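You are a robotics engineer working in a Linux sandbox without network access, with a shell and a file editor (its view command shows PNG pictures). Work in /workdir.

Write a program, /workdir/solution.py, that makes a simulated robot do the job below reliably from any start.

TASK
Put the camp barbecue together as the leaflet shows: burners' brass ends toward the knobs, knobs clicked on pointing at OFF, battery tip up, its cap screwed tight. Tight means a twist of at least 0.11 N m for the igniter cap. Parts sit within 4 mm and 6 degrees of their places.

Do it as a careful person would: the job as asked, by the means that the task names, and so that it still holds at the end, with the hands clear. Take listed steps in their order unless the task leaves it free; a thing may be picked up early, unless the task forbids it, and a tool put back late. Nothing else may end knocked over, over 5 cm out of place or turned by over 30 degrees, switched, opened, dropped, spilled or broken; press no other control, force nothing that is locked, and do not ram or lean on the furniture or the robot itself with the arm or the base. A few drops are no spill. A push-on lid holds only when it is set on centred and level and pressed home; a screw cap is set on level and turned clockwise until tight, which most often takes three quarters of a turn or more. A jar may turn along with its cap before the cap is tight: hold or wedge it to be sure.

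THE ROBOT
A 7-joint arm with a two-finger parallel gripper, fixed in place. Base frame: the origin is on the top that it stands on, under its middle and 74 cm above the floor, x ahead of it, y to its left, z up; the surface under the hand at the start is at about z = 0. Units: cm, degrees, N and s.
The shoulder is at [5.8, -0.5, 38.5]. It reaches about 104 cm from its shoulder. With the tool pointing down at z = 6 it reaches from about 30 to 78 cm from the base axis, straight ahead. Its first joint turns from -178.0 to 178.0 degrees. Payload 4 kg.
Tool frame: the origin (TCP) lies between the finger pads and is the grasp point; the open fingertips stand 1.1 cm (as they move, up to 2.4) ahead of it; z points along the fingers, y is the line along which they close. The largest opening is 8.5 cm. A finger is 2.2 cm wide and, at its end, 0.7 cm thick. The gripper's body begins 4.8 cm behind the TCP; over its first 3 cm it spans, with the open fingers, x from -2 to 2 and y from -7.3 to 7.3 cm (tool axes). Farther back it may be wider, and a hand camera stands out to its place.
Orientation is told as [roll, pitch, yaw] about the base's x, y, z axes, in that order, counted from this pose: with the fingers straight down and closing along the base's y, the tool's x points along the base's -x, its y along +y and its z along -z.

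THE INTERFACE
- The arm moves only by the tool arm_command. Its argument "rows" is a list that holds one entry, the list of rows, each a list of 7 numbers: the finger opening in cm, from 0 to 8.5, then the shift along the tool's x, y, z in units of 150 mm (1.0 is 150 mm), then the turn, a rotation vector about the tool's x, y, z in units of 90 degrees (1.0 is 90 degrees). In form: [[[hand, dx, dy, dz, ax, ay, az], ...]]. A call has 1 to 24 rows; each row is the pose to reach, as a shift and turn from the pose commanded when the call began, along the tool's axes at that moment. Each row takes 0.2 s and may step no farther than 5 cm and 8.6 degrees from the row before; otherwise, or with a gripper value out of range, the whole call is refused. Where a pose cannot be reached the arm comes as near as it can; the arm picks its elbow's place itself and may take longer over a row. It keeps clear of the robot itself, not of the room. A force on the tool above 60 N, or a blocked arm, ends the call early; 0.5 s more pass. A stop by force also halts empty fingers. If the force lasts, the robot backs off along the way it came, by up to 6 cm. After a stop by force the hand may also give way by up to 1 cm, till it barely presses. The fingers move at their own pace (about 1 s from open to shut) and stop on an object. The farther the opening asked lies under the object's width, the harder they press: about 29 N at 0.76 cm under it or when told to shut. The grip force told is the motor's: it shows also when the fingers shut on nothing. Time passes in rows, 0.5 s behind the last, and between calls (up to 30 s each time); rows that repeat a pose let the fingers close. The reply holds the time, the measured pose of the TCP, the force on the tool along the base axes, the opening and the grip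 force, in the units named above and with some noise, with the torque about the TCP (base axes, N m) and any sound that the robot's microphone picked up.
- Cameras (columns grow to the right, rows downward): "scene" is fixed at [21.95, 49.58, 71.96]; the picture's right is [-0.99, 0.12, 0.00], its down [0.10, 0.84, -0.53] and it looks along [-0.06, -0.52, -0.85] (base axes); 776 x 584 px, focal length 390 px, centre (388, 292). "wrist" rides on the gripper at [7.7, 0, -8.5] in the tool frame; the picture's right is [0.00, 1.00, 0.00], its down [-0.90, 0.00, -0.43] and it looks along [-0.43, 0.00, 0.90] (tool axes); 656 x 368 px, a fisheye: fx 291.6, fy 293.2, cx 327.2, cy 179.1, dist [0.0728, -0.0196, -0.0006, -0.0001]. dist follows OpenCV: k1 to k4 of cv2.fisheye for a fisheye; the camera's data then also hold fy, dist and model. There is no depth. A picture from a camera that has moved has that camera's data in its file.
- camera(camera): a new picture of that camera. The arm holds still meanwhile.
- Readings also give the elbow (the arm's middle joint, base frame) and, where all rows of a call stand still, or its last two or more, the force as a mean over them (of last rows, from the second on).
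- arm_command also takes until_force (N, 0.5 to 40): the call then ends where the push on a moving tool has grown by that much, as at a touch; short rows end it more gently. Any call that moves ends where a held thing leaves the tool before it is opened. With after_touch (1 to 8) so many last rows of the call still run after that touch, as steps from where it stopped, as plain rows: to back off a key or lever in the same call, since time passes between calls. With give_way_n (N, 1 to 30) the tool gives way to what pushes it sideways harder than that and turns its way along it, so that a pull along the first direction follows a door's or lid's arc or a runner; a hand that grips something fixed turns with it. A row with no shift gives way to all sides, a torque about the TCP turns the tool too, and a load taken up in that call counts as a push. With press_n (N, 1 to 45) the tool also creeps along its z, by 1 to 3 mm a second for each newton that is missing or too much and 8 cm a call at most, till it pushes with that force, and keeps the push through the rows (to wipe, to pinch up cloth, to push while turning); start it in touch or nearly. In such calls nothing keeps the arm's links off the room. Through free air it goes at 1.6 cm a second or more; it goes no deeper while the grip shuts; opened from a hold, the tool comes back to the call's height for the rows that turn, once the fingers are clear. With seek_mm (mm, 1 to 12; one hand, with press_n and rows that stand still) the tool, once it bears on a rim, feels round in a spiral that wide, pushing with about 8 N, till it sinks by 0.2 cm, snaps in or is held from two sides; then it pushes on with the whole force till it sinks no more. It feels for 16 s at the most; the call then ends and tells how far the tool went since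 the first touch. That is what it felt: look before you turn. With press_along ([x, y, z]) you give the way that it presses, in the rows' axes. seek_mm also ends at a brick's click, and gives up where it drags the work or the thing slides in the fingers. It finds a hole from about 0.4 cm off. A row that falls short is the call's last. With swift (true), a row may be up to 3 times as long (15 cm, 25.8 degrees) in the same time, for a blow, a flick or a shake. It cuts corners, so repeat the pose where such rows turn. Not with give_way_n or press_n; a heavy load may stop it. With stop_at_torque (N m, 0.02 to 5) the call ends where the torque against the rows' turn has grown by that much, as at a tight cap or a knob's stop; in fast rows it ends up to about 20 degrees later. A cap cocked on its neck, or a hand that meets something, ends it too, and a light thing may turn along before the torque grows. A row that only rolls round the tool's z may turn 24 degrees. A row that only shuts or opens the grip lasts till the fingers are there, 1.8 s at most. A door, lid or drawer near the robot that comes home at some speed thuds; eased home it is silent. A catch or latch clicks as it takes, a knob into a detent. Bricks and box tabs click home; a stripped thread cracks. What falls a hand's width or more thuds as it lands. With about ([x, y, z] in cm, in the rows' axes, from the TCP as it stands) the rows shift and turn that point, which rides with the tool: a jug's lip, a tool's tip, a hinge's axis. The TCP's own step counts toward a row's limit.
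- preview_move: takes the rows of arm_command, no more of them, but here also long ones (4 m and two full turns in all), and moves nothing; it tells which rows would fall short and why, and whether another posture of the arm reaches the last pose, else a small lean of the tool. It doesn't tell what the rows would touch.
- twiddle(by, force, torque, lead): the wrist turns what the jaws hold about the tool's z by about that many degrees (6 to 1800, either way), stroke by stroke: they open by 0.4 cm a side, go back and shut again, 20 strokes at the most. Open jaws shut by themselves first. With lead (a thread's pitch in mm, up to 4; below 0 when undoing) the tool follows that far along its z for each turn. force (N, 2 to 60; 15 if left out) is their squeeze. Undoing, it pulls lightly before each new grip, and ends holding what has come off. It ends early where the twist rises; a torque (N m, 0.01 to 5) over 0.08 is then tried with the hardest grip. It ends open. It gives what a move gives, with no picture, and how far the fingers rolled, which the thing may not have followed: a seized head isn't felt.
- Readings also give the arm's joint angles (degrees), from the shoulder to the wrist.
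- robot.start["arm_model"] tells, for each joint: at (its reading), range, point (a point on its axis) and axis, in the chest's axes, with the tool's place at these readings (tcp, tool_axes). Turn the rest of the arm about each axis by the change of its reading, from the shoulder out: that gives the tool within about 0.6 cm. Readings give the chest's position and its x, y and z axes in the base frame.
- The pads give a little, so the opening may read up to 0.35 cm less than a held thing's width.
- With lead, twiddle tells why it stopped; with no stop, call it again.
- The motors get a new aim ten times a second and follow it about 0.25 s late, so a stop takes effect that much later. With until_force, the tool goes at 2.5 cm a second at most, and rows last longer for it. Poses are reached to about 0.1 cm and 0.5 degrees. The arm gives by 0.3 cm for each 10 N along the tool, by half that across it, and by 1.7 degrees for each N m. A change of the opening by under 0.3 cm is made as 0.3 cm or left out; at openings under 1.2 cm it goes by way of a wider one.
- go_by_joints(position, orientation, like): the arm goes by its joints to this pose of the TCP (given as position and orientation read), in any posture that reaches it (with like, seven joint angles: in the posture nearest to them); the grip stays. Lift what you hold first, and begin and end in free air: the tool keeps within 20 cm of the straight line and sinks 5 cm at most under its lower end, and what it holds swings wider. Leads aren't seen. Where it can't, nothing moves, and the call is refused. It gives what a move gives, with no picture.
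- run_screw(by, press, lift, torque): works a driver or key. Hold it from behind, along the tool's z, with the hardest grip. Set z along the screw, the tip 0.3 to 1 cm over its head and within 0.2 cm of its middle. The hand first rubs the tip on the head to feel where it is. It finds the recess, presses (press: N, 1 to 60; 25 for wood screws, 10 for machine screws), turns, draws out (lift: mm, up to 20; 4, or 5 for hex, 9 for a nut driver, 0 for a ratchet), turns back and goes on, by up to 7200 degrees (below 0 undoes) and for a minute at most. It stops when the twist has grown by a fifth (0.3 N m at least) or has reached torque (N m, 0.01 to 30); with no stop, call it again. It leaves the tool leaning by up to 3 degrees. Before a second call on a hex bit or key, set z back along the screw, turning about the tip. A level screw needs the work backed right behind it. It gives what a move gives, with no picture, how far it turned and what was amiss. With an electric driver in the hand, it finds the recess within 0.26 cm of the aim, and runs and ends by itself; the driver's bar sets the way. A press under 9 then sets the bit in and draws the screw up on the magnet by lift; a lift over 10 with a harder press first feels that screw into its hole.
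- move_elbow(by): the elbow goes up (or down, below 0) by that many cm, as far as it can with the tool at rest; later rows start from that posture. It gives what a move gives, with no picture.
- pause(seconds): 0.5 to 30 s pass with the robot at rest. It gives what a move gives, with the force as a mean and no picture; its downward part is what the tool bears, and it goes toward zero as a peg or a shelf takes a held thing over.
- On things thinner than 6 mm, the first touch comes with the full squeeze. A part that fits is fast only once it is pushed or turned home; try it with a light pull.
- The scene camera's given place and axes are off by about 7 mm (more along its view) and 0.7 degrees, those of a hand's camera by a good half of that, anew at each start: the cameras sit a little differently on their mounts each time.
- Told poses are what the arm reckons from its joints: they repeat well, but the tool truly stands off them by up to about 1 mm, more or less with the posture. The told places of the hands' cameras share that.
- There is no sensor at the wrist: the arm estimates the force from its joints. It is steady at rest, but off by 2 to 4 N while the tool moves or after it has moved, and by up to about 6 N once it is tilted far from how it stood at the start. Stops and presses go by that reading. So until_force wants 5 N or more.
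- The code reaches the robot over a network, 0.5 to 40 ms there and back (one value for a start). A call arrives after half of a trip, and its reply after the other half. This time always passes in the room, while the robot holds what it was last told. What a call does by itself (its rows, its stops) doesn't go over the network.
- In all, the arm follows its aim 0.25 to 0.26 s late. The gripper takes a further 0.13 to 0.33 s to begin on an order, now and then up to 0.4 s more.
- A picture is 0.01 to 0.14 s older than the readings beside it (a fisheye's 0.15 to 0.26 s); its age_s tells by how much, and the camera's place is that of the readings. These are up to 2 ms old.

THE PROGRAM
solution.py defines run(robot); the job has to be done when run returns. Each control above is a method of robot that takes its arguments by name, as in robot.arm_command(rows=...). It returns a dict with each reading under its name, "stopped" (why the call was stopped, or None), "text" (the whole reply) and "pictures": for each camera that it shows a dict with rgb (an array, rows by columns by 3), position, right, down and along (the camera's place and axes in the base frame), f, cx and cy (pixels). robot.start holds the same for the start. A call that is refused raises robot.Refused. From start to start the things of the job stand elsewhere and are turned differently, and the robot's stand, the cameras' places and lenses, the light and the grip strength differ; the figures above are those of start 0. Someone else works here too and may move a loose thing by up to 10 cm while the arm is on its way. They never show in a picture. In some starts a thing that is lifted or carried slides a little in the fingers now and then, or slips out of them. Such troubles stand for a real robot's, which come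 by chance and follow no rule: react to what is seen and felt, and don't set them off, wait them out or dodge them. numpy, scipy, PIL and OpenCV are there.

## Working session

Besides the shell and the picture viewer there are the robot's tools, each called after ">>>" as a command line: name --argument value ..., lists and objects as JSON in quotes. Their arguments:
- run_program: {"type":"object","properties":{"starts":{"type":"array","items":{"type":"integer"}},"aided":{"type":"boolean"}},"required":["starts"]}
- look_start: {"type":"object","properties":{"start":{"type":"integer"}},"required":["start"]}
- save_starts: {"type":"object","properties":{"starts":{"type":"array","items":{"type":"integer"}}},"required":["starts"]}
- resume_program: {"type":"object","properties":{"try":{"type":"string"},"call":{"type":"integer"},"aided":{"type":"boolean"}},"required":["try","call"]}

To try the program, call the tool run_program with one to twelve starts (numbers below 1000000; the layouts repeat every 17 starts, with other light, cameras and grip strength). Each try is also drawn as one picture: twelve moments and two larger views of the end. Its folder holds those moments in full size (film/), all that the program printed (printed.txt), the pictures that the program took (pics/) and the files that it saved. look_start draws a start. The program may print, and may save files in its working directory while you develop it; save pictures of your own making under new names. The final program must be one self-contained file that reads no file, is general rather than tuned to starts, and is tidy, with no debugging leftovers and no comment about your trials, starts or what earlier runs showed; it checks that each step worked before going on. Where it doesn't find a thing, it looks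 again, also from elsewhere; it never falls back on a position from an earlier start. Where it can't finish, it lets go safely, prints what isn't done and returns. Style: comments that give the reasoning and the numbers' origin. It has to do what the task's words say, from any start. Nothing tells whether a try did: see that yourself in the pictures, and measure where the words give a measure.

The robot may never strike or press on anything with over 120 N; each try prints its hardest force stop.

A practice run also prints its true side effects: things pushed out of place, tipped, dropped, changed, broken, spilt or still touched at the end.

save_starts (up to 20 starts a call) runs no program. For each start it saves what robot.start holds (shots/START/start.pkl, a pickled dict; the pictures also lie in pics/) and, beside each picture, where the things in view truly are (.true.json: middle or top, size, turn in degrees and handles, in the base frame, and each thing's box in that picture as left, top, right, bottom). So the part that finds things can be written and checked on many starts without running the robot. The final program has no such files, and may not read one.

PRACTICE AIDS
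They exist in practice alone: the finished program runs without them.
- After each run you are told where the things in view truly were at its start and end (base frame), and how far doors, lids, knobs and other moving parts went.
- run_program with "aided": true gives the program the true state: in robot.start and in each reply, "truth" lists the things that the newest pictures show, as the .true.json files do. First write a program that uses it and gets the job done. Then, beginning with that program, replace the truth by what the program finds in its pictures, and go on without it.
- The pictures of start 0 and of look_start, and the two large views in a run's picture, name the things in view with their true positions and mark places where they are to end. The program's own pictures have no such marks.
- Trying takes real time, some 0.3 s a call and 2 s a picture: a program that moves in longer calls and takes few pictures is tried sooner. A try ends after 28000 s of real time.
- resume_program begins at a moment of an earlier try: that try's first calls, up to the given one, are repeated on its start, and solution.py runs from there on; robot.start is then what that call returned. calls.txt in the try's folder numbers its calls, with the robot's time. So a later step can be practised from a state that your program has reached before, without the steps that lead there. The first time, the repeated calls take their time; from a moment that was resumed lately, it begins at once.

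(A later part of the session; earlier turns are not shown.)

```bash
cd /workdir && cat src/d_kinds.py src/e_arm.py
```

```text
# ----------------------------------------------------------------------------------------------
# The parts: how each is recognised, how it may be held, and where it belongs.
# ----------------------------------------------------------------------------------------------

ROUND = range(0, 360, 30)
STEEPEST = 56  # a tool that leans more than this has its wrist on the table
# How far a part may be off in the grip, along and about the tool's axes. The pads centre it and
# square it up. A small one is half hidden by the fingers: a picture only tells how far it sank.
LONG_PLAY = [0.5, 0.05, 0.5, 1, 3, 0.5]
SMALL_PLAY = [0.03, 0.01, 0.3, 0.01, 0.5, 0.01]


@dataclasses.dataclass(eq=False)
class Grasp:
    cost: float  # weighed against the hand's room in cm
    pose: np.ndarray  # of the tool, in the part's frame
    width: float  # of the part between the pads
    opening: float  # of the fingers as they come
    release: float  # and as they go
    play: list
    rest: int = 0  # the best of the kind's rests that it can be laid down in
    laid: np.ndarray = dataclasses.field(default_factory=SAME.copy)  # the part's pose for that

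    def lowest(self, tool):
        """The height of the hand's lowest corner, open or shut."""
        return min(shape.lowest(tool) for shape in (hand(self.width), hand(self.opening), WRIST))


def grasps(tip, width, openings, release, yaws=(90, -90), pitches=(0,), spots=((0, 0),), cost=0.0,
           play=LONG_PLAY):
    """Grasps from above. `tip` is the height of the fingers' lowest corner; a pitch turns the tool
    about the closing line. Upright, central and wide open is best."""
    return [Grasp(cost + abs(pitch) / 100 + abs(y) / 20 + (yaw < 0) / 100 + (openings[0] - opening) / 4,
                  shift(x, y, tip + cos(pitch) + 1.1 * abs(sin(pitch))) @ spin(z=yaw) @ spin(y=pitch)
                  @ DOWN @ shift(z=1 - fingertip(width)), width, opening, release, play)
            for yaw in yaws for pitch in pitches for x, y in spots for opening in openings]


def pinches(point, turns, width, bites, spots=(0,)):
    """Grasps for a fallen part: from above once it is turned so, reaching `bites` cm past the point."""
    return [dataclasses.replace(grasp, pose=shift(*point) @ inv(turn) @ grasp.pose)
            for turn in turns for bite in bites
            for grasp in grasps(-bite, width, (width + 1.3, width + 0.7), width + 1, cost=(bites[0] - bite) / 2,
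                                pitches=(0, 15, -15, 30, -30, 40, -40, 50, -50), spots=[(0, y) for y in spots])]


def wood_round(x, y):
    return [patch("wood", 0.8, [s * x], np.linspace(1 - y, y - 1, 8)) for s in (1, -1)] + [
        patch("wood", 0.8, np.linspace(1.3 - x, x - 1.3, 4), (-y, y))]


@dataclasses.dataclass(eq=False)
class Kind:
    name: str
    shape: Shape
    probes: list  # the colours on and round it, as it stands on the table
    least: float  # the lowest score of the probes that is believed: between true finds and false ones
    grasps: list  # for taking it to its seat
    pinches: list  # for taking it up when it has fallen
    rests: list  # ways to lay it down, each a list of turns: upright, then those that lead there
    give: float  # how far from upright it can be let go: half the angle at which it would tip
    turns: tuple = (0,)  # the yaws that leave it looking the same
    drop: float = 0.0  # how far over its seat the fingers may be stopped; the walls then guide it

    def rescues(self):
        """The pinches that fit round the part, each with the best way to lay it down."""
        fitting = (self.laying(grasp) for grasp in self.pinches
                   if gap(Thing(WRIST, grasp.pose), Thing(self.shape, SAME)) > 0.5)
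        return [grasp for grasp in fitting if grasp]

    def laying(self, grasp):
        for rest, turns in enumerate([[SAME], *self.rests]):
            turn = max(turns, key=lambda turn: tilt(turn @ grasp.pose))
            axis = unit(np.cross((turn @ grasp.pose)[:3, 2], [0, 0, -1]))
            give = 0 if rest else self.give
            for angle in np.arange(0, give + 1, 5):
                laid = self.shape.grounded(spin(*axis * angle) @ turn @ shift(*-self.shape.middle))
                fall = max(0.1 - grasp.lowest(laid @ grasp.pose), 0)  # where the hand would meet the table
                if tilt(laid @ grasp.pose) > 180 - STEEPEST and fall <= give / 35:
                    cost = grasp.cost + 2 * rest + angle / 50 + fall / 2 + (180 - tilt(laid @ grasp.pose)) / 100
                    return dataclasses.replace(grasp, cost=cost, rest=rest, laid=shift(z=fall) @ laid)
        return None


ALONG = [(0, 0), (0, 2), (0, -2)]
ON_END = [spin(x=90), spin(x=-90)]
ON_SIDE = [spin(x=90) @ spin(z=yaw) for yaw in range(0, 360, 15)]
UPRIGHT = [spin(z=yaw) for yaw in range(0, 180, 15)]
UPSIDE_DOWN = [spin(x=180) @ turn for turn in UPRIGHT]

BURNERS = Kind(
    "burner", TUBE,
    [patch("white", 1.2, (-0.6, 0.6), np.linspace(-4.5, 6.8, 10)),
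     patch("brass", 1.2, (-0.5, 0.5), (-6.8, -5.9)), *wood_round(1.8, 8)], 0.72,
    grasps(0.25, 2.2, (3.5, 2.9), 3.0, pitches=(0, 15, -15, 30, -30), spots=ALONG),
    [grasp for roll, width in ((0, 2.2), (51, 2.0), (90, 1.6), (129, 2.0))  # its four pairs of faces
     for grasp in pinches(TUBE.middle, [spin(y=roll), spin(y=roll + 180)], width, [0.6], (0, 3, -3, 6, -6))],
    rests=[ON_END, [spin(y=180)], [spin(y=90), spin(y=-90)]], give=15)
GUARDS = Kind(
    "flame guard", GUARD,
    [*(patch("grey", 1.2, (s * 0.6, s * 1.7), np.linspace(-7.6, 7.6, 9)) for s in (1, -1)),
     *wood_round(2.9, 8.9)], 0.86,
    grasps(0.15, 4.4, (5.6, 5.1), 5.2, pitches=(0, 15, -15, 30, -30), spots=ALONG),
    pinches((0, 0, 0.45), [SAME, spin(y=180)], 4.4, (0.6, 0.3, 0), (0, 3, -3, 6, -6)),
    rests=[ON_END, [spin(y=180)]], give=30, turns=(0, 180))
# The griddle is wider than the hand opens, so it is taken by a wall.
GRIDDLES = Kind(
    "griddle", GRIDDLE,
    [patch("dark", 0.8, np.linspace(-3.8, 3.8, 7), np.linspace(-8.2, 8.2, 9)), *wood_round(5.4, 9.6)], 0.9,
    grasps(0.45, 0.3, (1.9, 1.3), 1.0, pitches=(0, 8, -8, 16, -16), spots=[(4.22, 0), (-4.22, 0)]),
    [grasp for x in (4.22, -4.22) for grasp in pinches((x, 0, 1.4), [SAME], 0.3, [0.8], (0, 3, -3))],
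    rests=[], give=10, turns=(0, 180))
# A grate is taken round its three middle bars.
GRATES = Kind(
    "grate", GRATE,
    [patch("dark", 0.8, BARS * np.arange(-2, 3), np.linspace(-8.4, 8.4, 9)),
     patch("wood", 0.5, BARS * np.arange(-1.5, 2), np.linspace(-7, 7, 8)), *wood_round(5.2, 9.6)], 0.78,
    grasps(0.12, 4.64, [5.3], 5.3, pitches=(0, 8, -8, 16, -16, 24, -24)),
    [grasp for grasp in pinches(GRATE.middle, [SAME], 4.64, [0.35], (0, 3, -3)) if grasp.opening < 5.5],
    rests=[], give=10, turns=(0, 180))
BATTERIES = Kind(
    "battery", BATTERY,
    [ring("blue", 0.2, 0.2), ring("grey", 0.4, 0.2), ring("grey", 4.8, 0.3), ring("wood", 2.5, 2)], 0.66,
    grasps(2.7, 1.36, [3.0], 2.4, yaws=ROUND, pitches=(0, 15, -15, 30), play=SMALL_PLAY)
    + grasps(3.2, 1.36, [2.6], 2.4, yaws=range(0, 360, 8), pitches=(30, 37, 44, 51), play=SMALL_PLAY),
    pinches(BATTERY.middle, ON_SIDE, 1.36, [0.55], (0, -1)) + pinches((0, 0, 2), UPSIDE_DOWN, 1.36, [0.5]),
    rests=[ON_SIDE], give=0, turns=ROUND, drop=1.1)
CAPS = Kind(
    "igniter cap", CAP, [ring("red", 2.7, 0.4), ring("dark", 2.7, 1.2), ring("wood", 1.2, 2.5)], 0.68,
    grasps(0.9, 2.96, (4.4, 3.8), 4.4, yaws=ROUND, play=SMALL_PLAY),
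    pinches(CAP.middle, ON_SIDE + UPRIGHT + UPSIDE_DOWN, 2.96, [1.1]),
    rests=[ON_SIDE], give=20, turns=ROUND)
# A knob is taken by its blade, which the pads square up; failing that, round its base.
KNOBS = Kind(
    "knob", KNOB,
    [ring("dark", 0.8, 1.3), patch("white", 2.7, [0], (0.6, 0.9, 1.2)), ring("wood", 1.2, 2.5)], 0.75,
    grasps(1.25, 1.2, [2.6], 2.2, pitches=(0, 12, -12, 24, -24), play=SMALL_PLAY)
    + grasps(0.2, 3.38, [4.6], 4.2, yaws=range(0, 360, 45), pitches=(0, 12), cost=0.4,
             play=[0.1, 0.1, 0.3, 0.01, 0.5, 10]),
    pinches((0, 0, 0.56), ON_SIDE + UPSIDE_DOWN, 3.38, [1.2]) + pinches((0, 0, 0.56), UPRIGHT, 3.38, [0.4]),
    rests=[ON_SIDE], give=35)

# The leaflet's steps, with each part's seat in the barbecue's frame.
STEPS = ([(BURNERS, shift(x, 0, 4.4)) for x in (-9, 0, 9)]
         + [(GUARDS, shift(x, 0, 6.6)) for x in (-9, 0, 9)]
         + [(GRIDDLES, shift(-9.05, 0, 9.2)), (GRATES, shift(0, 0, 9.2)), (GRATES, shift(9.05, 0, 9.2))]
         + [(BATTERIES, shift(*WELL, 6.8)), (CAPS, shift(*WELL, 10.3))]
         + [(KNOBS, shift(*at, 9.8)) for at in STEMS])

BARBECUE_PROBES = [
    patch("red", 9.7, np.linspace(-12.5, 12.5, 11), (-15.5, -13, -10.7)),
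    patch("dark", 9.7, np.linspace(-8, 8, 5), np.linspace(-5, 5, 4)),
    ("red", 10.4, np.array([(x, y) for x in (-13.8, 13.8) for y in np.linspace(-9, 9, 7)]
                           + [(x, 9.3) for x in np.linspace(-12, 12, 9)]))]
LEAFLET_PROBES = [
    patch("white", 0.7, np.linspace(-20, 20, 21), [-9.3]), patch("wood", 0, np.linspace(-20, 20, 21), [-10.4]),
    patch("white", 1.5, (-20.4, 20.4), [-8.9]), patch("wood", 1.5, (-21.7, 21.7), [-8.9]),
    patch("white", 9, (-20.3, 20.3), [-5.2])]
BLOCK_PROBES = [ring("dark", 2.2, 0.3), ring("wood", 2.2, 1.2), ring("wood", 2.2, 1.9)]  # it shows by its hole


# ----------------------------------------------------------------------------------------------
# The arm.
# ----------------------------------------------------------------------------------------------

class Setback(Exception):
    """A step did not go as planned: the program looks afresh and tries again."""


class Arm:
    """Moves the tool to poses in the base frame; `aim` is the pose that was last commanded."""

    def __init__(self, robot):
        self.robot = robot
        model, chest = robot.start["arm_model"], robot.start["chest position"]
        self.home_joints = np.array(model["at"])
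        self.limits = np.array(model["range"])[:, 1] - [15, 5, 105, 0, 15, 12, 15]
        self.pivots, self.axes = np.add(model["point"], chest), unit(np.array(model["axis"]))
        self.home = shift(*np.add(model["tcp"], chest))
        self.home[:3, :3] = Rotation.from_matrix(np.transpose(model["tool_axes"])).as_matrix()
        self.wrist = [0, 0, -np.linalg.norm(self.home[:3, 3] - self.pivots[5])]  # in the tool frame
        self.sounds = ""
        self.note(robot.start)
        self.aim, self.opening = self.pose, WIDEST

    def note(self, reply):
        self.reply, self.width = reply, reply["width"]
        self.sounds += str(reply.get("heard", ""))
        turn = Rotation.from_euler("xyz", reply["orientation"], degrees=True)
        self.pose = shift(*reply["position"]) @ spin(*turn.as_rotvec(degrees=True)) @ DOWN
        return reply["stopped"]

    def forward(self, joints):
        """The tool's pose at these joint angles, and each joint's pivot and axis."""
        pose, pivots, axes = SAME, [], []
        for pivot, axis, angle in zip(self.pivots, self.axes, joints - self.home_joints):
            pivots.append(apply(pose, pivot))
            axes.append(pose[:3, :3] @ axis)
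            pose = pose @ about(pivot, spin(*axis * angle))
        return pose @ self.home, np.array(pivots), np.array(axes)

    def outward(self, pose):
        """The level direction from the first joint to a pose."""
        return unit((pose[:3, 3] - self.pivots[0]) * [1, 1, 0])

    def drawn_in(self, pose):
        """The pose, shifted level until the arm is neither quite stretched nor quite folded."""
        x, y, z = apply(pose, self.wrist) - self.pivots[1]
        # Upper arm and forearm are 42 and 31.5 cm long, and the elbow bends by 140 degrees at most.
        least, most = np.sqrt(np.maximum(np.square([27, 72.5]) - z ** 2, 0))
        scale = np.clip(np.hypot(x, y), least, most) / np.hypot(x, y) - 1
        return shift(scale * x, scale * y) @ pose

    def joints_for(self, pose):
        """Joint angles for a pose with the elbow up, or None where it is out of easy reach."""
        if apart(self.drawn_in(pose), pose) > 0:
            return None
        x, y, _ = self.outward(pose @ shift(*self.wrist))
        bearing = np.degrees(np.arctan2(y, x))
        joints = np.array([bearing, 35, 0, 85, 0, 60, wrap(heading(pose) - bearing + 180)])
        for _ in range(40):
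            joints = np.clip(joints, -self.limits, self.limits)
            tool, pivots, axes = self.forward(joints)
            error = np.r_[pose[:3, 3] - tool[:3, 3], 20 * np.radians(turn_of(pose @ inv(tool)))]
            if np.linalg.norm(error) < 0.1:
                return joints
            slopes = np.vstack([np.cross(axes, tool[:3, 3] - pivots).T, 20 * axes.T])
            # The upper arm twists only where the others cannot do it; a joint at its limit stays.
            eased = slopes * [1, 1, 0.05, 1, 1, 1, 1] * (np.abs(joints) < self.limits)
            step = np.degrees(eased.T @ np.linalg.solve(slopes @ eased.T + 0.2 * np.eye(6), error))
            joints += step * 20 / max(20, np.abs(step).max())
        return None

    def reaches(self, *poses):
        return all(self.joints_for(pose) is not None for pose in poses)

    def leaned(self, pose, angle):
        """The pose with its fingers swung away from the robot, which lengthens the reach."""
        return about(pose[:3, 3], spin(*np.cross(self.outward(pose), [0, 0, angle]))) @ pose

    def follow(self, poses, step=4.0, hold=0, **options):
        """Goes through the poses, `step` cm a row. Tells whether a touch that was asked for came."""
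        path = [self.aim]
        for pose in poses:
            start, leg = path[-1], inv(path[-1]) @ pose
            leg = np.r_[leg[:3, 3], turn_of(leg)]
            count = np.ceil(max(np.linalg.norm(leg[:3]) / step, np.linalg.norm(leg[3:]) / 8, 0.5))
            path += [start @ nudge(leg * (i + 1) / count) for i in range(int(count))]
        path = path[1:] + path[-1:] * hold
        for first in range(0, len(path), 20):  # 20 rows stay under half a turn
            legs = inv(self.aim) @ np.array(path[first:first + 20])
            rows = [[self.opening, *(leg[:3, 3] / 15).tolist(), *(turn_of(leg) / 90).tolist()]
                    for leg in legs]
            stopped = self.note(self.robot.arm_command(rows=[rows], **options))
            self.aim = self.aim @ legs[-1]
            missed = np.linalg.norm(self.aim[:3, 3] - self.pose[:3, 3]) > 1
            if stopped or missed or "press_n" in options:
                self.aim = self.pose
                if options and "left the tool" not in (stopped or ""):
                    return True
                raise Setback(stopped or "the arm fell short of its aim")
        return False

    def rest(self):
        self.note(self.robot.pause(seconds=0.5))

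    def settle(self, pose):
        """Goes to a pose in free air and takes out the arm's sag under its load."""
        self.follow([pose], step=1.5)
        self.rest()
        if np.linalg.norm(pose[:3, 3] - self.pose[:3, 3]) > 0.05:
            self.aim = self.pose  # rows are relative, so the correction stays in all later moves
            self.follow([pose])

    def press(self, force, **options):
        """Pushes straight down, however the tool leans."""
        self.follow([self.aim], hold=5, press_n=force, press_along=(-self.aim[2, :3]).tolist(), **options)
        self.aim = shift(z=-0.05 * force) @ self.pose  # the push comes from aiming deeper than it gets

    def grip(self, opening):
        if opening != self.opening:
            self.opening = float(opening)
            self.note(self.robot.arm_command(rows=[[[self.opening, 0, 0, 0, 0, 0, 0]]]))

    def raise_elbow(self):
        """Turning the wrist makes the elbow wander sideways; the plans count on it being up."""
        if abs(self.reply["joint angles"][2]) > 30:
            self.note(self.robot.move_elbow(by=30))

    def sweep(self, goal):
        """Poses on the way to a goal as the joints would take it, so that none meets its stop."""
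        first, last = np.array(self.reply["joint angles"]), self.joints_for(goal)
        if last is None:
            raise Setback("a place is out of reach")
        count = int(max(np.abs(last - first).max() / 7, apart(self.aim, goal) / 3.5)) + 1
        return [self.forward(first + (last - first) * i / count)[0] for i in range(1, count)]
```

```bash
cd /workdir && sed -n 1,270p src/f_job.py
```

```text
# ----------------------------------------------------------------------------------------------
# The job.
# ----------------------------------------------------------------------------------------------

OVERHEAD = 31  # the fingers pass over the leaflet, which at 26.5 cm is the tallest thing around
HOVER = 13  # a held part passes over the knobs that are already on, whose tops are at 12.5 cm
BACK = 3.5  # the tool comes and goes this far along its own axis, which frees the fingertips
ROOMY = 0.8  # four times the error of a measured pose: more room makes a grasp no safer
# Where to offer a part to its seat, try after try, in steps of about the seats' play.
FEELERS = [(0, 0), (0, 0), (0, 0.2), (0, -0.2), (0.2, 0), (-0.2, 0), (0, 0.4), (0, -0.4)]
TRIES = 10  # for each step; pulling a part nearer or turning it over takes one, too


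@dataclasses.dataclass(eq=False)
class Part:
    kind: Kind
    pose: np.ndarray


class Job:
    def __init__(self, robot):
        self.robot, self.arm = robot, Arm(robot)
        self.mount = MOUNT
        self.barbecue = None  # its pose
        self.fixed = [Thing(STAND, SAME)]
        self.loose = []  # parts on the table
        self.fitted = []  # parts in their seats, with poses in the barbecue's frame
        self.held = None  # the part in the hand, with its pose in the tool frame
        self.taken = []  # the parts that were picked up, as they lay
        self.tried = []  # the tool poses of the grasps so far; another go prefers another grasp
        self.troubled = set()  # kinds of which a part may have fallen over
        self.astray = True  # whether all has to be looked at afresh

    # Keeping clear.

    def obstacles(self, but=None):
        things = self.fixed + [Thing(part.kind.shape, part.pose) for part in self.loose if part is not but]
        if self.barbecue is not None:
            things += [Thing(BARBECUE, self.barbecue)]
            things += [Thing(part.kind.shape, self.barbecue @ part.pose) for part in self.fitted]
        return things

    def room(self, tool, width, held=None, but=None):
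        """How near the hand, and what it holds, comes to anything else."""
        moving, things = [Thing(hand(round(width, 1)), tool), Thing(WRIST, tool)], self.obstacles(but)
        if held:
            moving.append(Thing(held.kind.shape, tool @ held.pose))
            things.append(Thing(TABLE, SAME))
        return min((gap(one, other) for other in things for one in moving
                    if apart(tool, other.pose) < other.shape.radius + 40), default=3.0)

    def travel(self, goal, lowest=0.0):
        """Up, across and down again, no higher than it takes to pass everything by 1.5 cm."""
        arm = self.arm
        way = [arm.aim, *arm.sweep(goal), goal]
        slope = np.linspace(arm.aim[2, 3], goal[2, 3], len(way))
        for height in np.arange(max(lowest, slope.min()), 48, 1.0):
            path = [arm.drawn_in(at_height(pose, max(height, z))) for pose, z in zip(way, slope)]
            if all(self.room(pose, arm.width, self.held) > 1.5 for pose in path):
                arm.follow(path + [goal], step=2 if self.held else 4)
                return
        raise Setback("there is no free way")

    # Looking.

    def look(self, *blinds):
        """A picture of the hand camera, taken once the arm has come to rest."""
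        arm = self.arm
        arm.rest()
        picture = self.robot.camera(camera="wrist")["pictures"]["wrist"]
        return View(picture, arm.pose @ self.mount, [Thing(hand(round(arm.width, 1)), arm.pose), *blinds])

    def look_from(self, *poses, lowest=0.0):
        """A list of one view, from the first of the poses that will do; or of none."""
        self.arm.grip(WIDEST)
        for tool in poses:
            if self.arm.reaches(tool) and self.room(tool, WIDEST) > 1.6:
                self.travel(tool, lowest)
                self.arm.raise_elbow()
                return [self.look()]
        return []

    def look_down(self, pose, lowest=0.0):
        """Looks down from a pose, leaning the tool where reach or room ask for it."""
        return self.look_from(*(self.arm.leaned(pose @ DOWN, lean) for lean in (0, 10, -10, 20, -20, 30, 40)),
                              lowest=lowest)

    def spot_barbecue(self):
        """Finds the barbecue to a few centimetres, which is enough to aim the hand camera."""
        picture = self.robot.camera(camera="scene")["pictures"]["scene"]
        pose = np.eye(4)
        pose[:3] = np.transpose([picture[key] for key in ("right", "down", "along", "position")])
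        views = [View(picture, pose)]
        for bearing in (0, 40, -40, None):
            chart = Chart(views, shift(45, 0), (55, 70), 1.0)
            for pose, _ in chart.search(BARBECUE_PROBES, np.arange(0, 360, 6), 15, 0.55):
                return pose
            if bearing is not None:
                views = self.look_down(spin(z=bearing) @ shift(45, 0, 36) @ spin(z=180), OVERHEAD)
        raise Setback("the barbecue is not to be seen")

    def measure_barbecue(self):
        """Views from four sides give both the barbecue's pose and how the camera sits on the hand."""
        if self.barbecue is None:
            self.barbecue = self.spot_barbecue()
        views = []
        for x, y, z, yaw in ((0, -3, 30, -90), (-4, -4, 30, 0), (5, -4, 24, 180), (0, -8, 20, 90)):
            views += self.look_down(self.barbecue @ shift(x, y, z) @ spin(z=yaw), 0 if views else OVERHEAD)
            found = Chart(views, self.barbecue, (32, 32), 0.5).search(
                BARBECUE_PROBES, np.arange(0, 360, 2), 15, 0.5)
            if not found:
                self.barbecue = None
                raise Setback("the barbecue is not where it seemed to be")
            self.barbecue = found[0][0]

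        def place(numbers, view):
            return view.pose @ inv(view.pose @ nudge(numbers[3:])) @ slid(self.barbecue, numbers)

        numbers, share = fit(TOP, views, place, [2, 2, 3, 1, 1, 1, 2, 2, 2], (16, 12, 8, 5, 3, 2, 2))
        if share < 0.25:  # a true fit meets about half of the edges, a false one a tenth
            raise Setback("the barbecue's edges cannot be made out")
        self.barbecue, self.mount = slid(self.barbecue, numbers), self.mount @ nudge(numbers[3:])

    def recognise(self, kinds, chart, least=1.0):
        """The parts of these kinds on a chart, the surest first, measured in the nearest views."""
        finds = []
        for kind in [*kinds, *(fallen for kind in self.troubled & set(kinds) for fallen in kind.fallen)]:
            yaws = [0] if kind.turns is ROUND else np.arange(0, 360 / len(kind.turns), 30 / kind.shape.radius)
            for spot, score in chart.search(kind.probes, yaws, 2.5, min(least, kind.least)):
                points = apply(spot, kind.shape.points[::5])
                views = sorted(chart.views,
                               key=lambda view: apart(view.pose, spot) - 100 * view.shows(points).mean())
                for pose in (spot @ spin(z=yaw) for yaw in kind.guesses):
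                    numbers, share = fit(kind.shape, views[:3], lambda numbers, _: slid(pose, numbers),
                                         [1, 1, 0.01 if kind.turns is ROUND else 40], (9, 6, 4, 3, 2))
                    if share > 0.15:
                        finds.append((score + share / 4, Part(kind, slid(pose, numbers))))
        parts = []
        for _, part in sorted(finds, key=lambda find: -find[0]):
            # Of two finds that overlap, the weaker one is a misreading of the stronger.
            core = apply(part.pose, 0.8 * part.kind.shape.points)
            if not (any(other.kind.shape.spans(apply(inv(other.pose), core)) for other in parts)
                    or any(other.shape.distance(apply(inv(other.pose), core)).min() < 0
                           for other in self.fixed + [Thing(BARBECUE, self.barbecue)])):
                parts.append(part)
        return parts

    def survey(self, offset=0):
        """Looks along the table and notes all that lies on it."""
        views = []
        for x, y in ((26, -2), (52, -22), (26, -24), (0, -24), (-24, -22), (-44, -22), (-36, -6)):
            views += self.look_down(self.barbecue @ shift(x + offset, y + offset / 2, 30) @ spin(z=90))
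        for view in views:
            view.blinds.append(Thing(BARBECUE, self.barbecue))
        chart = Chart(views, self.barbecue @ shift(3, -6), (85, 42), 0.33)
        for pose, _ in chart.search(LEAFLET_PROBES, np.arange(-40, 41, 2), 50, 0.75)[:1]:
            self.fixed[1:] = [Thing(LEAFLET, pose)]
        self.loose = []
        missing = collections.Counter(kind for kind, _ in STEPS[len(self.fitted):])
        for part in self.recognise(missing, chart):
            if missing[part.kind.upright]:
                missing[part.kind.upright] -= 1
                self.loose.append(part)

    def inspect(self, part, *tools):
        """Measures a part from close by: if it can, from above the tool pose that will take it."""
        kind = part.kind.upright
        tools += tuple(self.arm.leaned(part.pose @ spin(z=yaw) @ DOWN, lean)
                       for lean in (0, 20, -20) for yaw in (90, -90, 0))
        vantages = [pose for tool in tools for back in (12, 16, 20, 9)
                    for pose in (tool @ shift(z=-back), shift(z=back) @ tool @ shift(z=-BACK))]
        views = self.look_from(*vantages)
        if kind in self.troubled and kind.fallen:  # how it lies shows best from the sides
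            for side in (10, -10):
                views += self.look_from(*(pose @ shift(y=side) for pose in vantages))
        size = 2 * kind.shape.radius + 3
        for seen in self.recognise([kind], Chart(views, part.pose, (size, size), 0.25), least=0.5):
            if apart(seen.pose, part.pose) < 1.5:
                part.kind, part.pose = seen.kind, seen.pose
                if part.kind in (BURNERS, FLIPPED_BURNERS) and kind in self.troubled:
                    part.kind = BURNERS if any(shows_holes(view, part.pose) for view in views) else FLIPPED_BURNERS
                return
        raise Setback(f"the {kind.name} is no longer where it lay")

    def measure_held(self, view, grasp):
        tool, held = self.arm.pose, self.held
        numbers, _ = fit(held.kind.shape, [view], lambda numbers, _: tool @ nudge(numbers) @ held.pose,
                         grasp.play, (32, 24, 14, 8, 5, 3, 2)[0 if held.kind.shape.long else 2:])
        held.pose = nudge(numbers) @ held.pose

    def track_barbecue(self, view):
        """Seen in one picture with the held part, the arm's own error drops out."""
        view.blinds.append(Thing(self.held.kind.shape, self.arm.pose @ self.held.pose))
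        numbers, share = fit(TOP, [view], lambda numbers, _: slid(self.barbecue, numbers),
                             [0.1, 0.1, 0.1], (8, 5, 3, 2))
        if share < 0.05:
            raise Setback("the barbecue has moved")
        return slid(self.barbecue, numbers)

    def check_seat(self, kind, seat):
        """Looks at a part that was let go. Gives its pose if it is not in its seat."""
        arm = self.arm
        arm.follow([arm.drawn_in(at_height(arm.aim, 21))])
        arm.grip(WIDEST)
        pose = self.barbecue @ seat @ shift(z=-THREAD * (kind is CAPS))
        numbers, share = fit(kind.shape, [self.look(Thing(BARBECUE, self.barbecue))],
                             lambda numbers, _: pose @ nudge(numbers), [0.5, 0.5, 0.3, 2, 2, 10])
        if share < 0.05:  # even a flame guard, dark in the dark firebox, shows twice that
            raise Setback(f"the {kind.name} is not to be seen in its seat")
        if np.linalg.norm(numbers[:3]) > 0.4 or np.linalg.norm(numbers[3:]) > 5:
            return pose @ nudge(numbers)
        return None

    # Planning.

    def reaches(self, *tools):
        """A tool that leans far keeps its wrist near the barbecue: what stands farther off is not known."""
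        return self.arm.reaches(*tools) and all(
            apart(tool @ shift(*self.arm.wrist), self.barbecue) < 62 for tool in tools if tilt(tool) < 145)

    def access(self, part, pose, grasp, least=0.1):
        """The hand's room in taking a part that lies in this pose; 0 if it is under `least`."""
        tool, room = pose @ grasp.pose, ROOMY
        way = [tool] + [shift(z=z) @ tool @ shift(z=-BACK) for z in (0, 4, 8)]
        for step in way:
            if room > least:
                room = min(room, self.room(step, grasp.opening, but=part))
        return room if room > least and self.reaches(way[0], way[-1]) else 0

    def plan(self, parts, grasps, placing):
        """Which part to take, how to hold it and where to put it: roomy first, then upright."""
        best, plan = -np.inf, None
        for part, grasp in itertools.product(parts, sorted(grasps, key=lambda grasp: grasp.cost)):
            repeats = sum(np.abs(part.pose @ grasp.pose - tool).max() < 0.4 for tool in self.tried)
            cost = grasp.cost + 0.3 * repeats
            room = self.access(part, part.pose, grasp, max(best + cost, 0.1))
            place = placing(part, grasp) if room else None
            if place is not None and room - cost - tilt(place) / 40 > best:
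                best, plan = room - cost - tilt(place) / 40, (part, grasp, place)
        return plan

    def seating(self, seat, part, grasp):
        """The pose, in the barbecue's frame, in which to lower a part so that the hand has room.

        Beside a wall the part is rolled a little away from it and settles when it is let go."""
        def awkwardness(turn):
            if part.kind.turns is ROUND:  # the camera to the front, where it sees most
                return abs(wrap(heading(spin(z=turn) @ grasp.pose) - 90))
            return abs(wrap(heading(self.barbecue) + turn - heading(part.pose)))

        rolls = (0, 3, 6, 9, 12) if part.kind.shape.long else [0]
        for roll, turn in itertools.product(rolls, sorted(part.kind.turns, key=awkwardness)):
            place = seat @ part.kind.shape.grounded(spin(y=-np.sign(seat[0, 3]) * roll) @ spin(z=turn))
            tool = shift(z=part.kind.drop) @ self.barbecue @ place @ grasp.pose
            if (all(self.room(shift(z=z) @ tool, grasp.release) > 0.2 for z in (0, 2, 4))
                    and self.arm.reaches(tool)):
                return place
        return None

    def clearing(self, part, grasp):
        """A free spot on the table to lay a part on: where it lies now, or where a long one lay.

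        If this grasp cannot set the part upright, the spot has to allow one that can."""
        kind = part.kind
        tools, laid = laying(kind.shape, grasp)
        wanted = [other for other in kind.grasps if other.turn is not None] or kind.grasps[:1]
        for origin in [part] + [other for other in self.taken if other.kind.long]:
            for yaw in sorted(ROUND, key=lambda yaw: abs(wrap(yaw))):
                spot = at_height(origin.pose, 0) @ spin(z=yaw)
                way = [spot @ tool for tool in tools]
```

```bash
cd /workdir && sed -n 270,520p src/f_job.py
```

```text
                way = [spot @ tool for tool in tools]
                way += [shift(z=BACK) @ way[0], way[-1] @ shift(z=-BACK)]
                if (all(gap(Thing(kind.shape, spot @ laid), other) > 1.5 for other in self.obstacles(but=part))
                        and all(self.room(tool, grasp.release, but=part) > 0.5 for tool in way)
                        and self.reaches(*way)
                        and (grasp.turn is not None or any(self.access(part, spot, other, 0.7) for other in wanted))):
                    return spot
        return None

    def way_up(self, tool):
        """Where to lift the held part from: under an overhang it is first drawn aside."""
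        def room(pose):
            return min(self.room(shift(z=z) @ pose, self.arm.width, self.held) for z in (0, 2, 4, 6, 8))

        asides = (shift(far * cos(way), far * sin(way)) @ tool for far in (2.5, 5) for way in ROUND)
        return tool if room(tool) > 0.3 else next((pose for pose in asides if room(pose) > ROOMY), tool)

    def landing(self, part):
        """The nearest spot within reach where the part has room whichever way it may turn."""
        disc = Shape(rod(part.kind.shape.radius, (0, 3), sides=12), spacing=2)
        for far, way in itertools.product(range(5, 45, 2), range(0, 360, 10)):
            spot = shift(far * cos(way), far * sin(way)) @ shift(*part.pose[:3, 3])
            if (self.arm.reaches(shift(*2 * self.arm.outward(spot)) @ spot @ spin(z=180) @ DOWN)
                    and apart(spot, SAME) < apart(part.pose, SAME)
                    and all(gap(Thing(disc, spot), other) > 0.3 for other in self.obstacles(but=part))):
                return spot
        raise Setback(f"there is nowhere to pull the {part.kind.name} to")

    # Handling.

    def drag(self, part):
        """Pulls a grate that is too far off for a grasp nearer, with the fingertips between its bars."""
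        arm = self.arm
        pull = self.landing(part)[:3, 3] - part.pose[:3, 3]
        across, along, _ = -arm.outward(part.pose) @ part.pose[:3, :3]
        # Where the bars run toward the robot, the fingers straddle one; else they share a slot.
        straddle = abs(along) > 0.5
        opening = BARS / abs(along) - 0.7 if straddle else 0
        lead = apply(part.pose, (np.sign(across) * BARS * (1 if straddle else 1.5), 5 * along, 0))
        corner = shift(-1.1, 0, fingertip(opening))

        def fingers_at(spot, z):
            """The fingertips' lower edge at a spot, leaning no more than reach asks."""
            x, y, _ = outward = arm.outward(shift(*spot))
            facing = shift(*spot[:2], z) @ spin(z=np.degrees(np.arctan2(-y, -x)))
            for lean in range(10, 56, 5):
                tool = facing @ spin(y=lean) @ DOWN @ inv(corner)
                if arm.reaches(shift(*outward) @ tool):
                    return tool
            raise Setback(f"the {part.kind.name} is out of reach")

        arm.grip(opening)
        self.travel(fingers_at(lead, 4))
        arm.settle(fingers_at(lead, 2))
        arm.follow([fingers_at(lead, 0.3)], step=0.25, until_force=6)
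        # Should they have met a bar, 0.4 cm of the arm's give (12 N) drops them into the next slot.
        z = max((arm.pose @ corner)[2, 3] - 0.4, 0.3)
        path = [fingers_at(lead + way, z) for way in np.linspace(0 * pull, pull + 3 * unit(pull), 16)]
        arm.follow(itertools.takewhile(lambda tool: self.room(tool, opening, but=part) > 1.5, path), step=1)
        arm.follow([shift(z=BACK) @ arm.aim], step=1)

    def holds(self, grasp):
        return abs(self.arm.width - grasp.width) < 0.17 + 0.05 * grasp.width

    def take(self, part, grasp):
        arm, tool = self.arm, part.pose @ grasp.pose
        arm.grip(grasp.opening)
        self.loose.remove(part)
        over = tool @ shift(z=-BACK)
        self.travel(over)
        arm.settle(over)
        self.tried.append(tool)
        if self.descend(tool, 0) > 0.3:
            raise Setback(f"the fingers met something on their way to the {part.kind.name}")
        arm.grip(0)
        if not self.holds(grasp):
            raise Setback(f"the fingers did not close on the {part.kind.name}")
        # The pads centre the part between them; any other miss of the arm stays in the grip.
        x, _, z = apply(inv(arm.pose), tool[:3, 3])
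        self.held = Part(part.kind, shift(x, 0, z) @ inv(grasp.pose))
        self.taken.append(part)
        arm.follow([over], step=1)
        self.measure_held(self.look(), grasp)
        arm.follow([self.way_up(over)], step=1)

    def descend(self, tool, beyond, slack=0.3):
        """Feels its way to a pose, or `beyond` cm under it. Tells how far above it the tool stopped."""
        arm = self.arm
        for _ in range(2):  # the force reading is rough, so an early stop is tried again
            near = arm.aim[2, 3] < tool[2, 3] + 2
            if near or not arm.follow([shift(z=1.5) @ tool if beyond else tool], step=0.5, until_force=7):
                arm.follow([shift(z=-beyond) @ tool], step=0.2, until_force=6)
            if arm.pose[2, 3] < tool[2, 3] + slack:
                break
        return arm.pose[2, 3] - tool[2, 3]

    def line_up(self, grasp, place):
        """Holds the part over its place and looks at both. Tells where the place is."""
        arm, held = self.arm, self.held
        hover = at_height(self.barbecue @ place, HOVER) @ inv(held.pose)
        # A long part's end is lost against the firebox; it shows well over the deck or the table.
        ahead = shift(*5 * unit(hover[:3, 0] * [1, 1, 0])) @ hover
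        self.travel(ahead if held.kind.shape.long and arm.reaches(ahead) else hover)
        arm.raise_elbow()
        view = self.look()
        if not self.holds(grasp):
            raise Setback(f"the {held.kind.name} slipped out")
        self.measure_held(view, grasp)
        return self.track_barbecue(view) @ place

    def lower(self, grasp, place):
        """Brings the held part to its seat, where the fingers still hold it."""
        arm, held = self.arm, self.held
        slack = 0.35 + held.kind.drop  # a part that has missed its seat stands 0.4 cm higher or more
        for feeler in FEELERS:
            seat = shift(*self.barbecue[:3, :2] @ feeler) @ self.line_up(grasp, place)
            arm.follow([at_height(seat, HOVER) @ inv(held.pose)], step=2)
            arm.settle(at_height(seat, 12 if held.kind is CAPS else 11.3) @ inv(held.pose))
            height = self.descend(seat @ inv(held.pose), 0.8, slack)
            if self.click_on(height) if held.kind is KNOBS else height < slack:
                return
            arm.follow([at_height(arm.aim @ held.pose, HOVER) @ inv(held.pose)], step=1)
        raise Setback(f"the {held.kind.name} does not go into its seat")

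    def click_on(self, height):
        """A knob's bore has next to no play, so it feels for its stem. It snaps on at 15 to 20 N."""
        arm = self.arm
        arm.sounds = ""
        arm.press(22, **({"seek_mm": 5} if height > 0.35 else {}))
        if "snap" not in arm.sounds and (arm.pose @ self.held.pose)[2, 3] < 10.3:
            arm.press(30)
        return "snap" in arm.sounds

    def screw_tight(self):
        """The thread has a 2 mm lead and about three turns; 0.2 N m is well over what is asked."""
        arm = self.arm
        self.held = None
        for _ in range(4):
            stopped = arm.note(self.robot.twiddle(by=540, force=20, torque=0.2, lead=2))
            arm.aim, arm.opening = arm.pose, arm.width
            if stopped and "rose to the torque" in stopped:
                return
        raise Setback("the cap does not come tight")

    def let_go(self, opening):
        arm = self.arm
        arm.grip(opening)
        self.held = None
        arm.follow([arm.drawn_in(arm.aim @ shift(z=-BACK))], step=1)

    def rearrange(self, part):
        """Turns a fallen part toward upright, or moves a part to where the hand gets at it better."""
        arm = self.arm
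        plan = self.plan([part], part.kind.grasps, self.clearing)
        if not plan:
            raise Setback(f"there is no room for the fingers at the {part.kind.name}")
        _, grasp, spot = plan
        self.take(part, grasp)
        first, *rest = spot @ laying(part.kind.shape, grasp)[0]
        self.travel(shift(z=BACK) @ first)
        self.descend(first, 0)
        arm.follow(rest, step=1)
        self.let_go(grasp.release)

    def withdraw(self):
        """Puts a held part back where it came from and takes the hand up, clear of everything."""
        arm = self.arm
        arm.rest()
        if self.held and arm.width > 0.12:
            arm.follow([arm.drawn_in(shift(z=BACK) @ arm.aim)], step=1)
            tool = self.taken[-1].pose @ inv(self.held.pose)
            self.travel(tool @ shift(z=-BACK))
            self.descend(tool, 0.5)
        self.let_go(min(max(arm.width + 0.8, 1.3), WIDEST))
        arm.follow([arm.drawn_in(at_height(arm.aim, max(arm.aim[2, 3], 22)))])

    # The steps.

    def install(self, kind, seat):
        """One go at a step. Tells whether it is done, for a go may only make a part ready."""
        parts = sorted((part for part in self.loose if part.kind.upright is kind),
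                       key=lambda part: apart(part.pose, self.barbecue))
        if not parts:
            raise Setback(f"no {kind.name} is to be seen")
        seating = functools.partial(self.seating, seat)
        plan = self.plan([part for part in parts if part.kind is kind], kind.grasps, seating)
        part = plan[0] if plan else parts[0]
        if plan or kind is not GRATES:  # a grate that is out of reach cannot be looked at from above
            self.inspect(part, *([part.pose @ plan[1].pose] if plan else []))
        for _ in range(3):
            plan = part.kind is kind and self.plan([part], kind.grasps, seating)
            if not plan:
                (self.drag if kind is GRATES else self.rearrange)(part)
                self.survey()
                return False
            _, grasp, place = plan
            self.take(part, grasp)
            self.lower(grasp, place)
            if kind is CAPS:
                self.screw_tight()
            self.let_go(grasp.release)
            part = Part(kind, self.check_seat(kind, seat))
            if part.pose is None:
                self.fitted.append(Part(kind, seat))
                return True
            if kind in (CAPS, KNOBS):
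                break
            self.loose.append(part)
        raise Setback(f"the {kind.name} does not sit as it should")

    def manage(self, kind, seat):
        """Does a step, looking afresh after each setback. Tells whether it got done."""
        for attempt in range(TRIES):
            try:
                if self.astray:
                    if self.barbecue is not None:
                        self.withdraw()
                    self.measure_barbecue()
                    self.survey((0, 0, 6, -6)[attempt % 4])
                    self.astray = False
                if self.install(kind, seat):
                    return True
            except (Setback, self.robot.Refused) as setback:
                print(f"Looking again, since {setback}")
                self.astray = True
                self.troubled.add(kind)
        return False


def run(robot):
    job = Job(robot)
    if all(job.manage(kind, seat) for kind, seat in STEPS):
        print("The barbecue is put together.")
    else:
        print("Not done: " + ", ".join(kind.name for kind, _ in STEPS[len(job.fitted):]))
    try:
        job.withdraw()
    except (Setback, robot.Refused) as setback:
        print(f"The hand may not be clear, since {setback}")
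```

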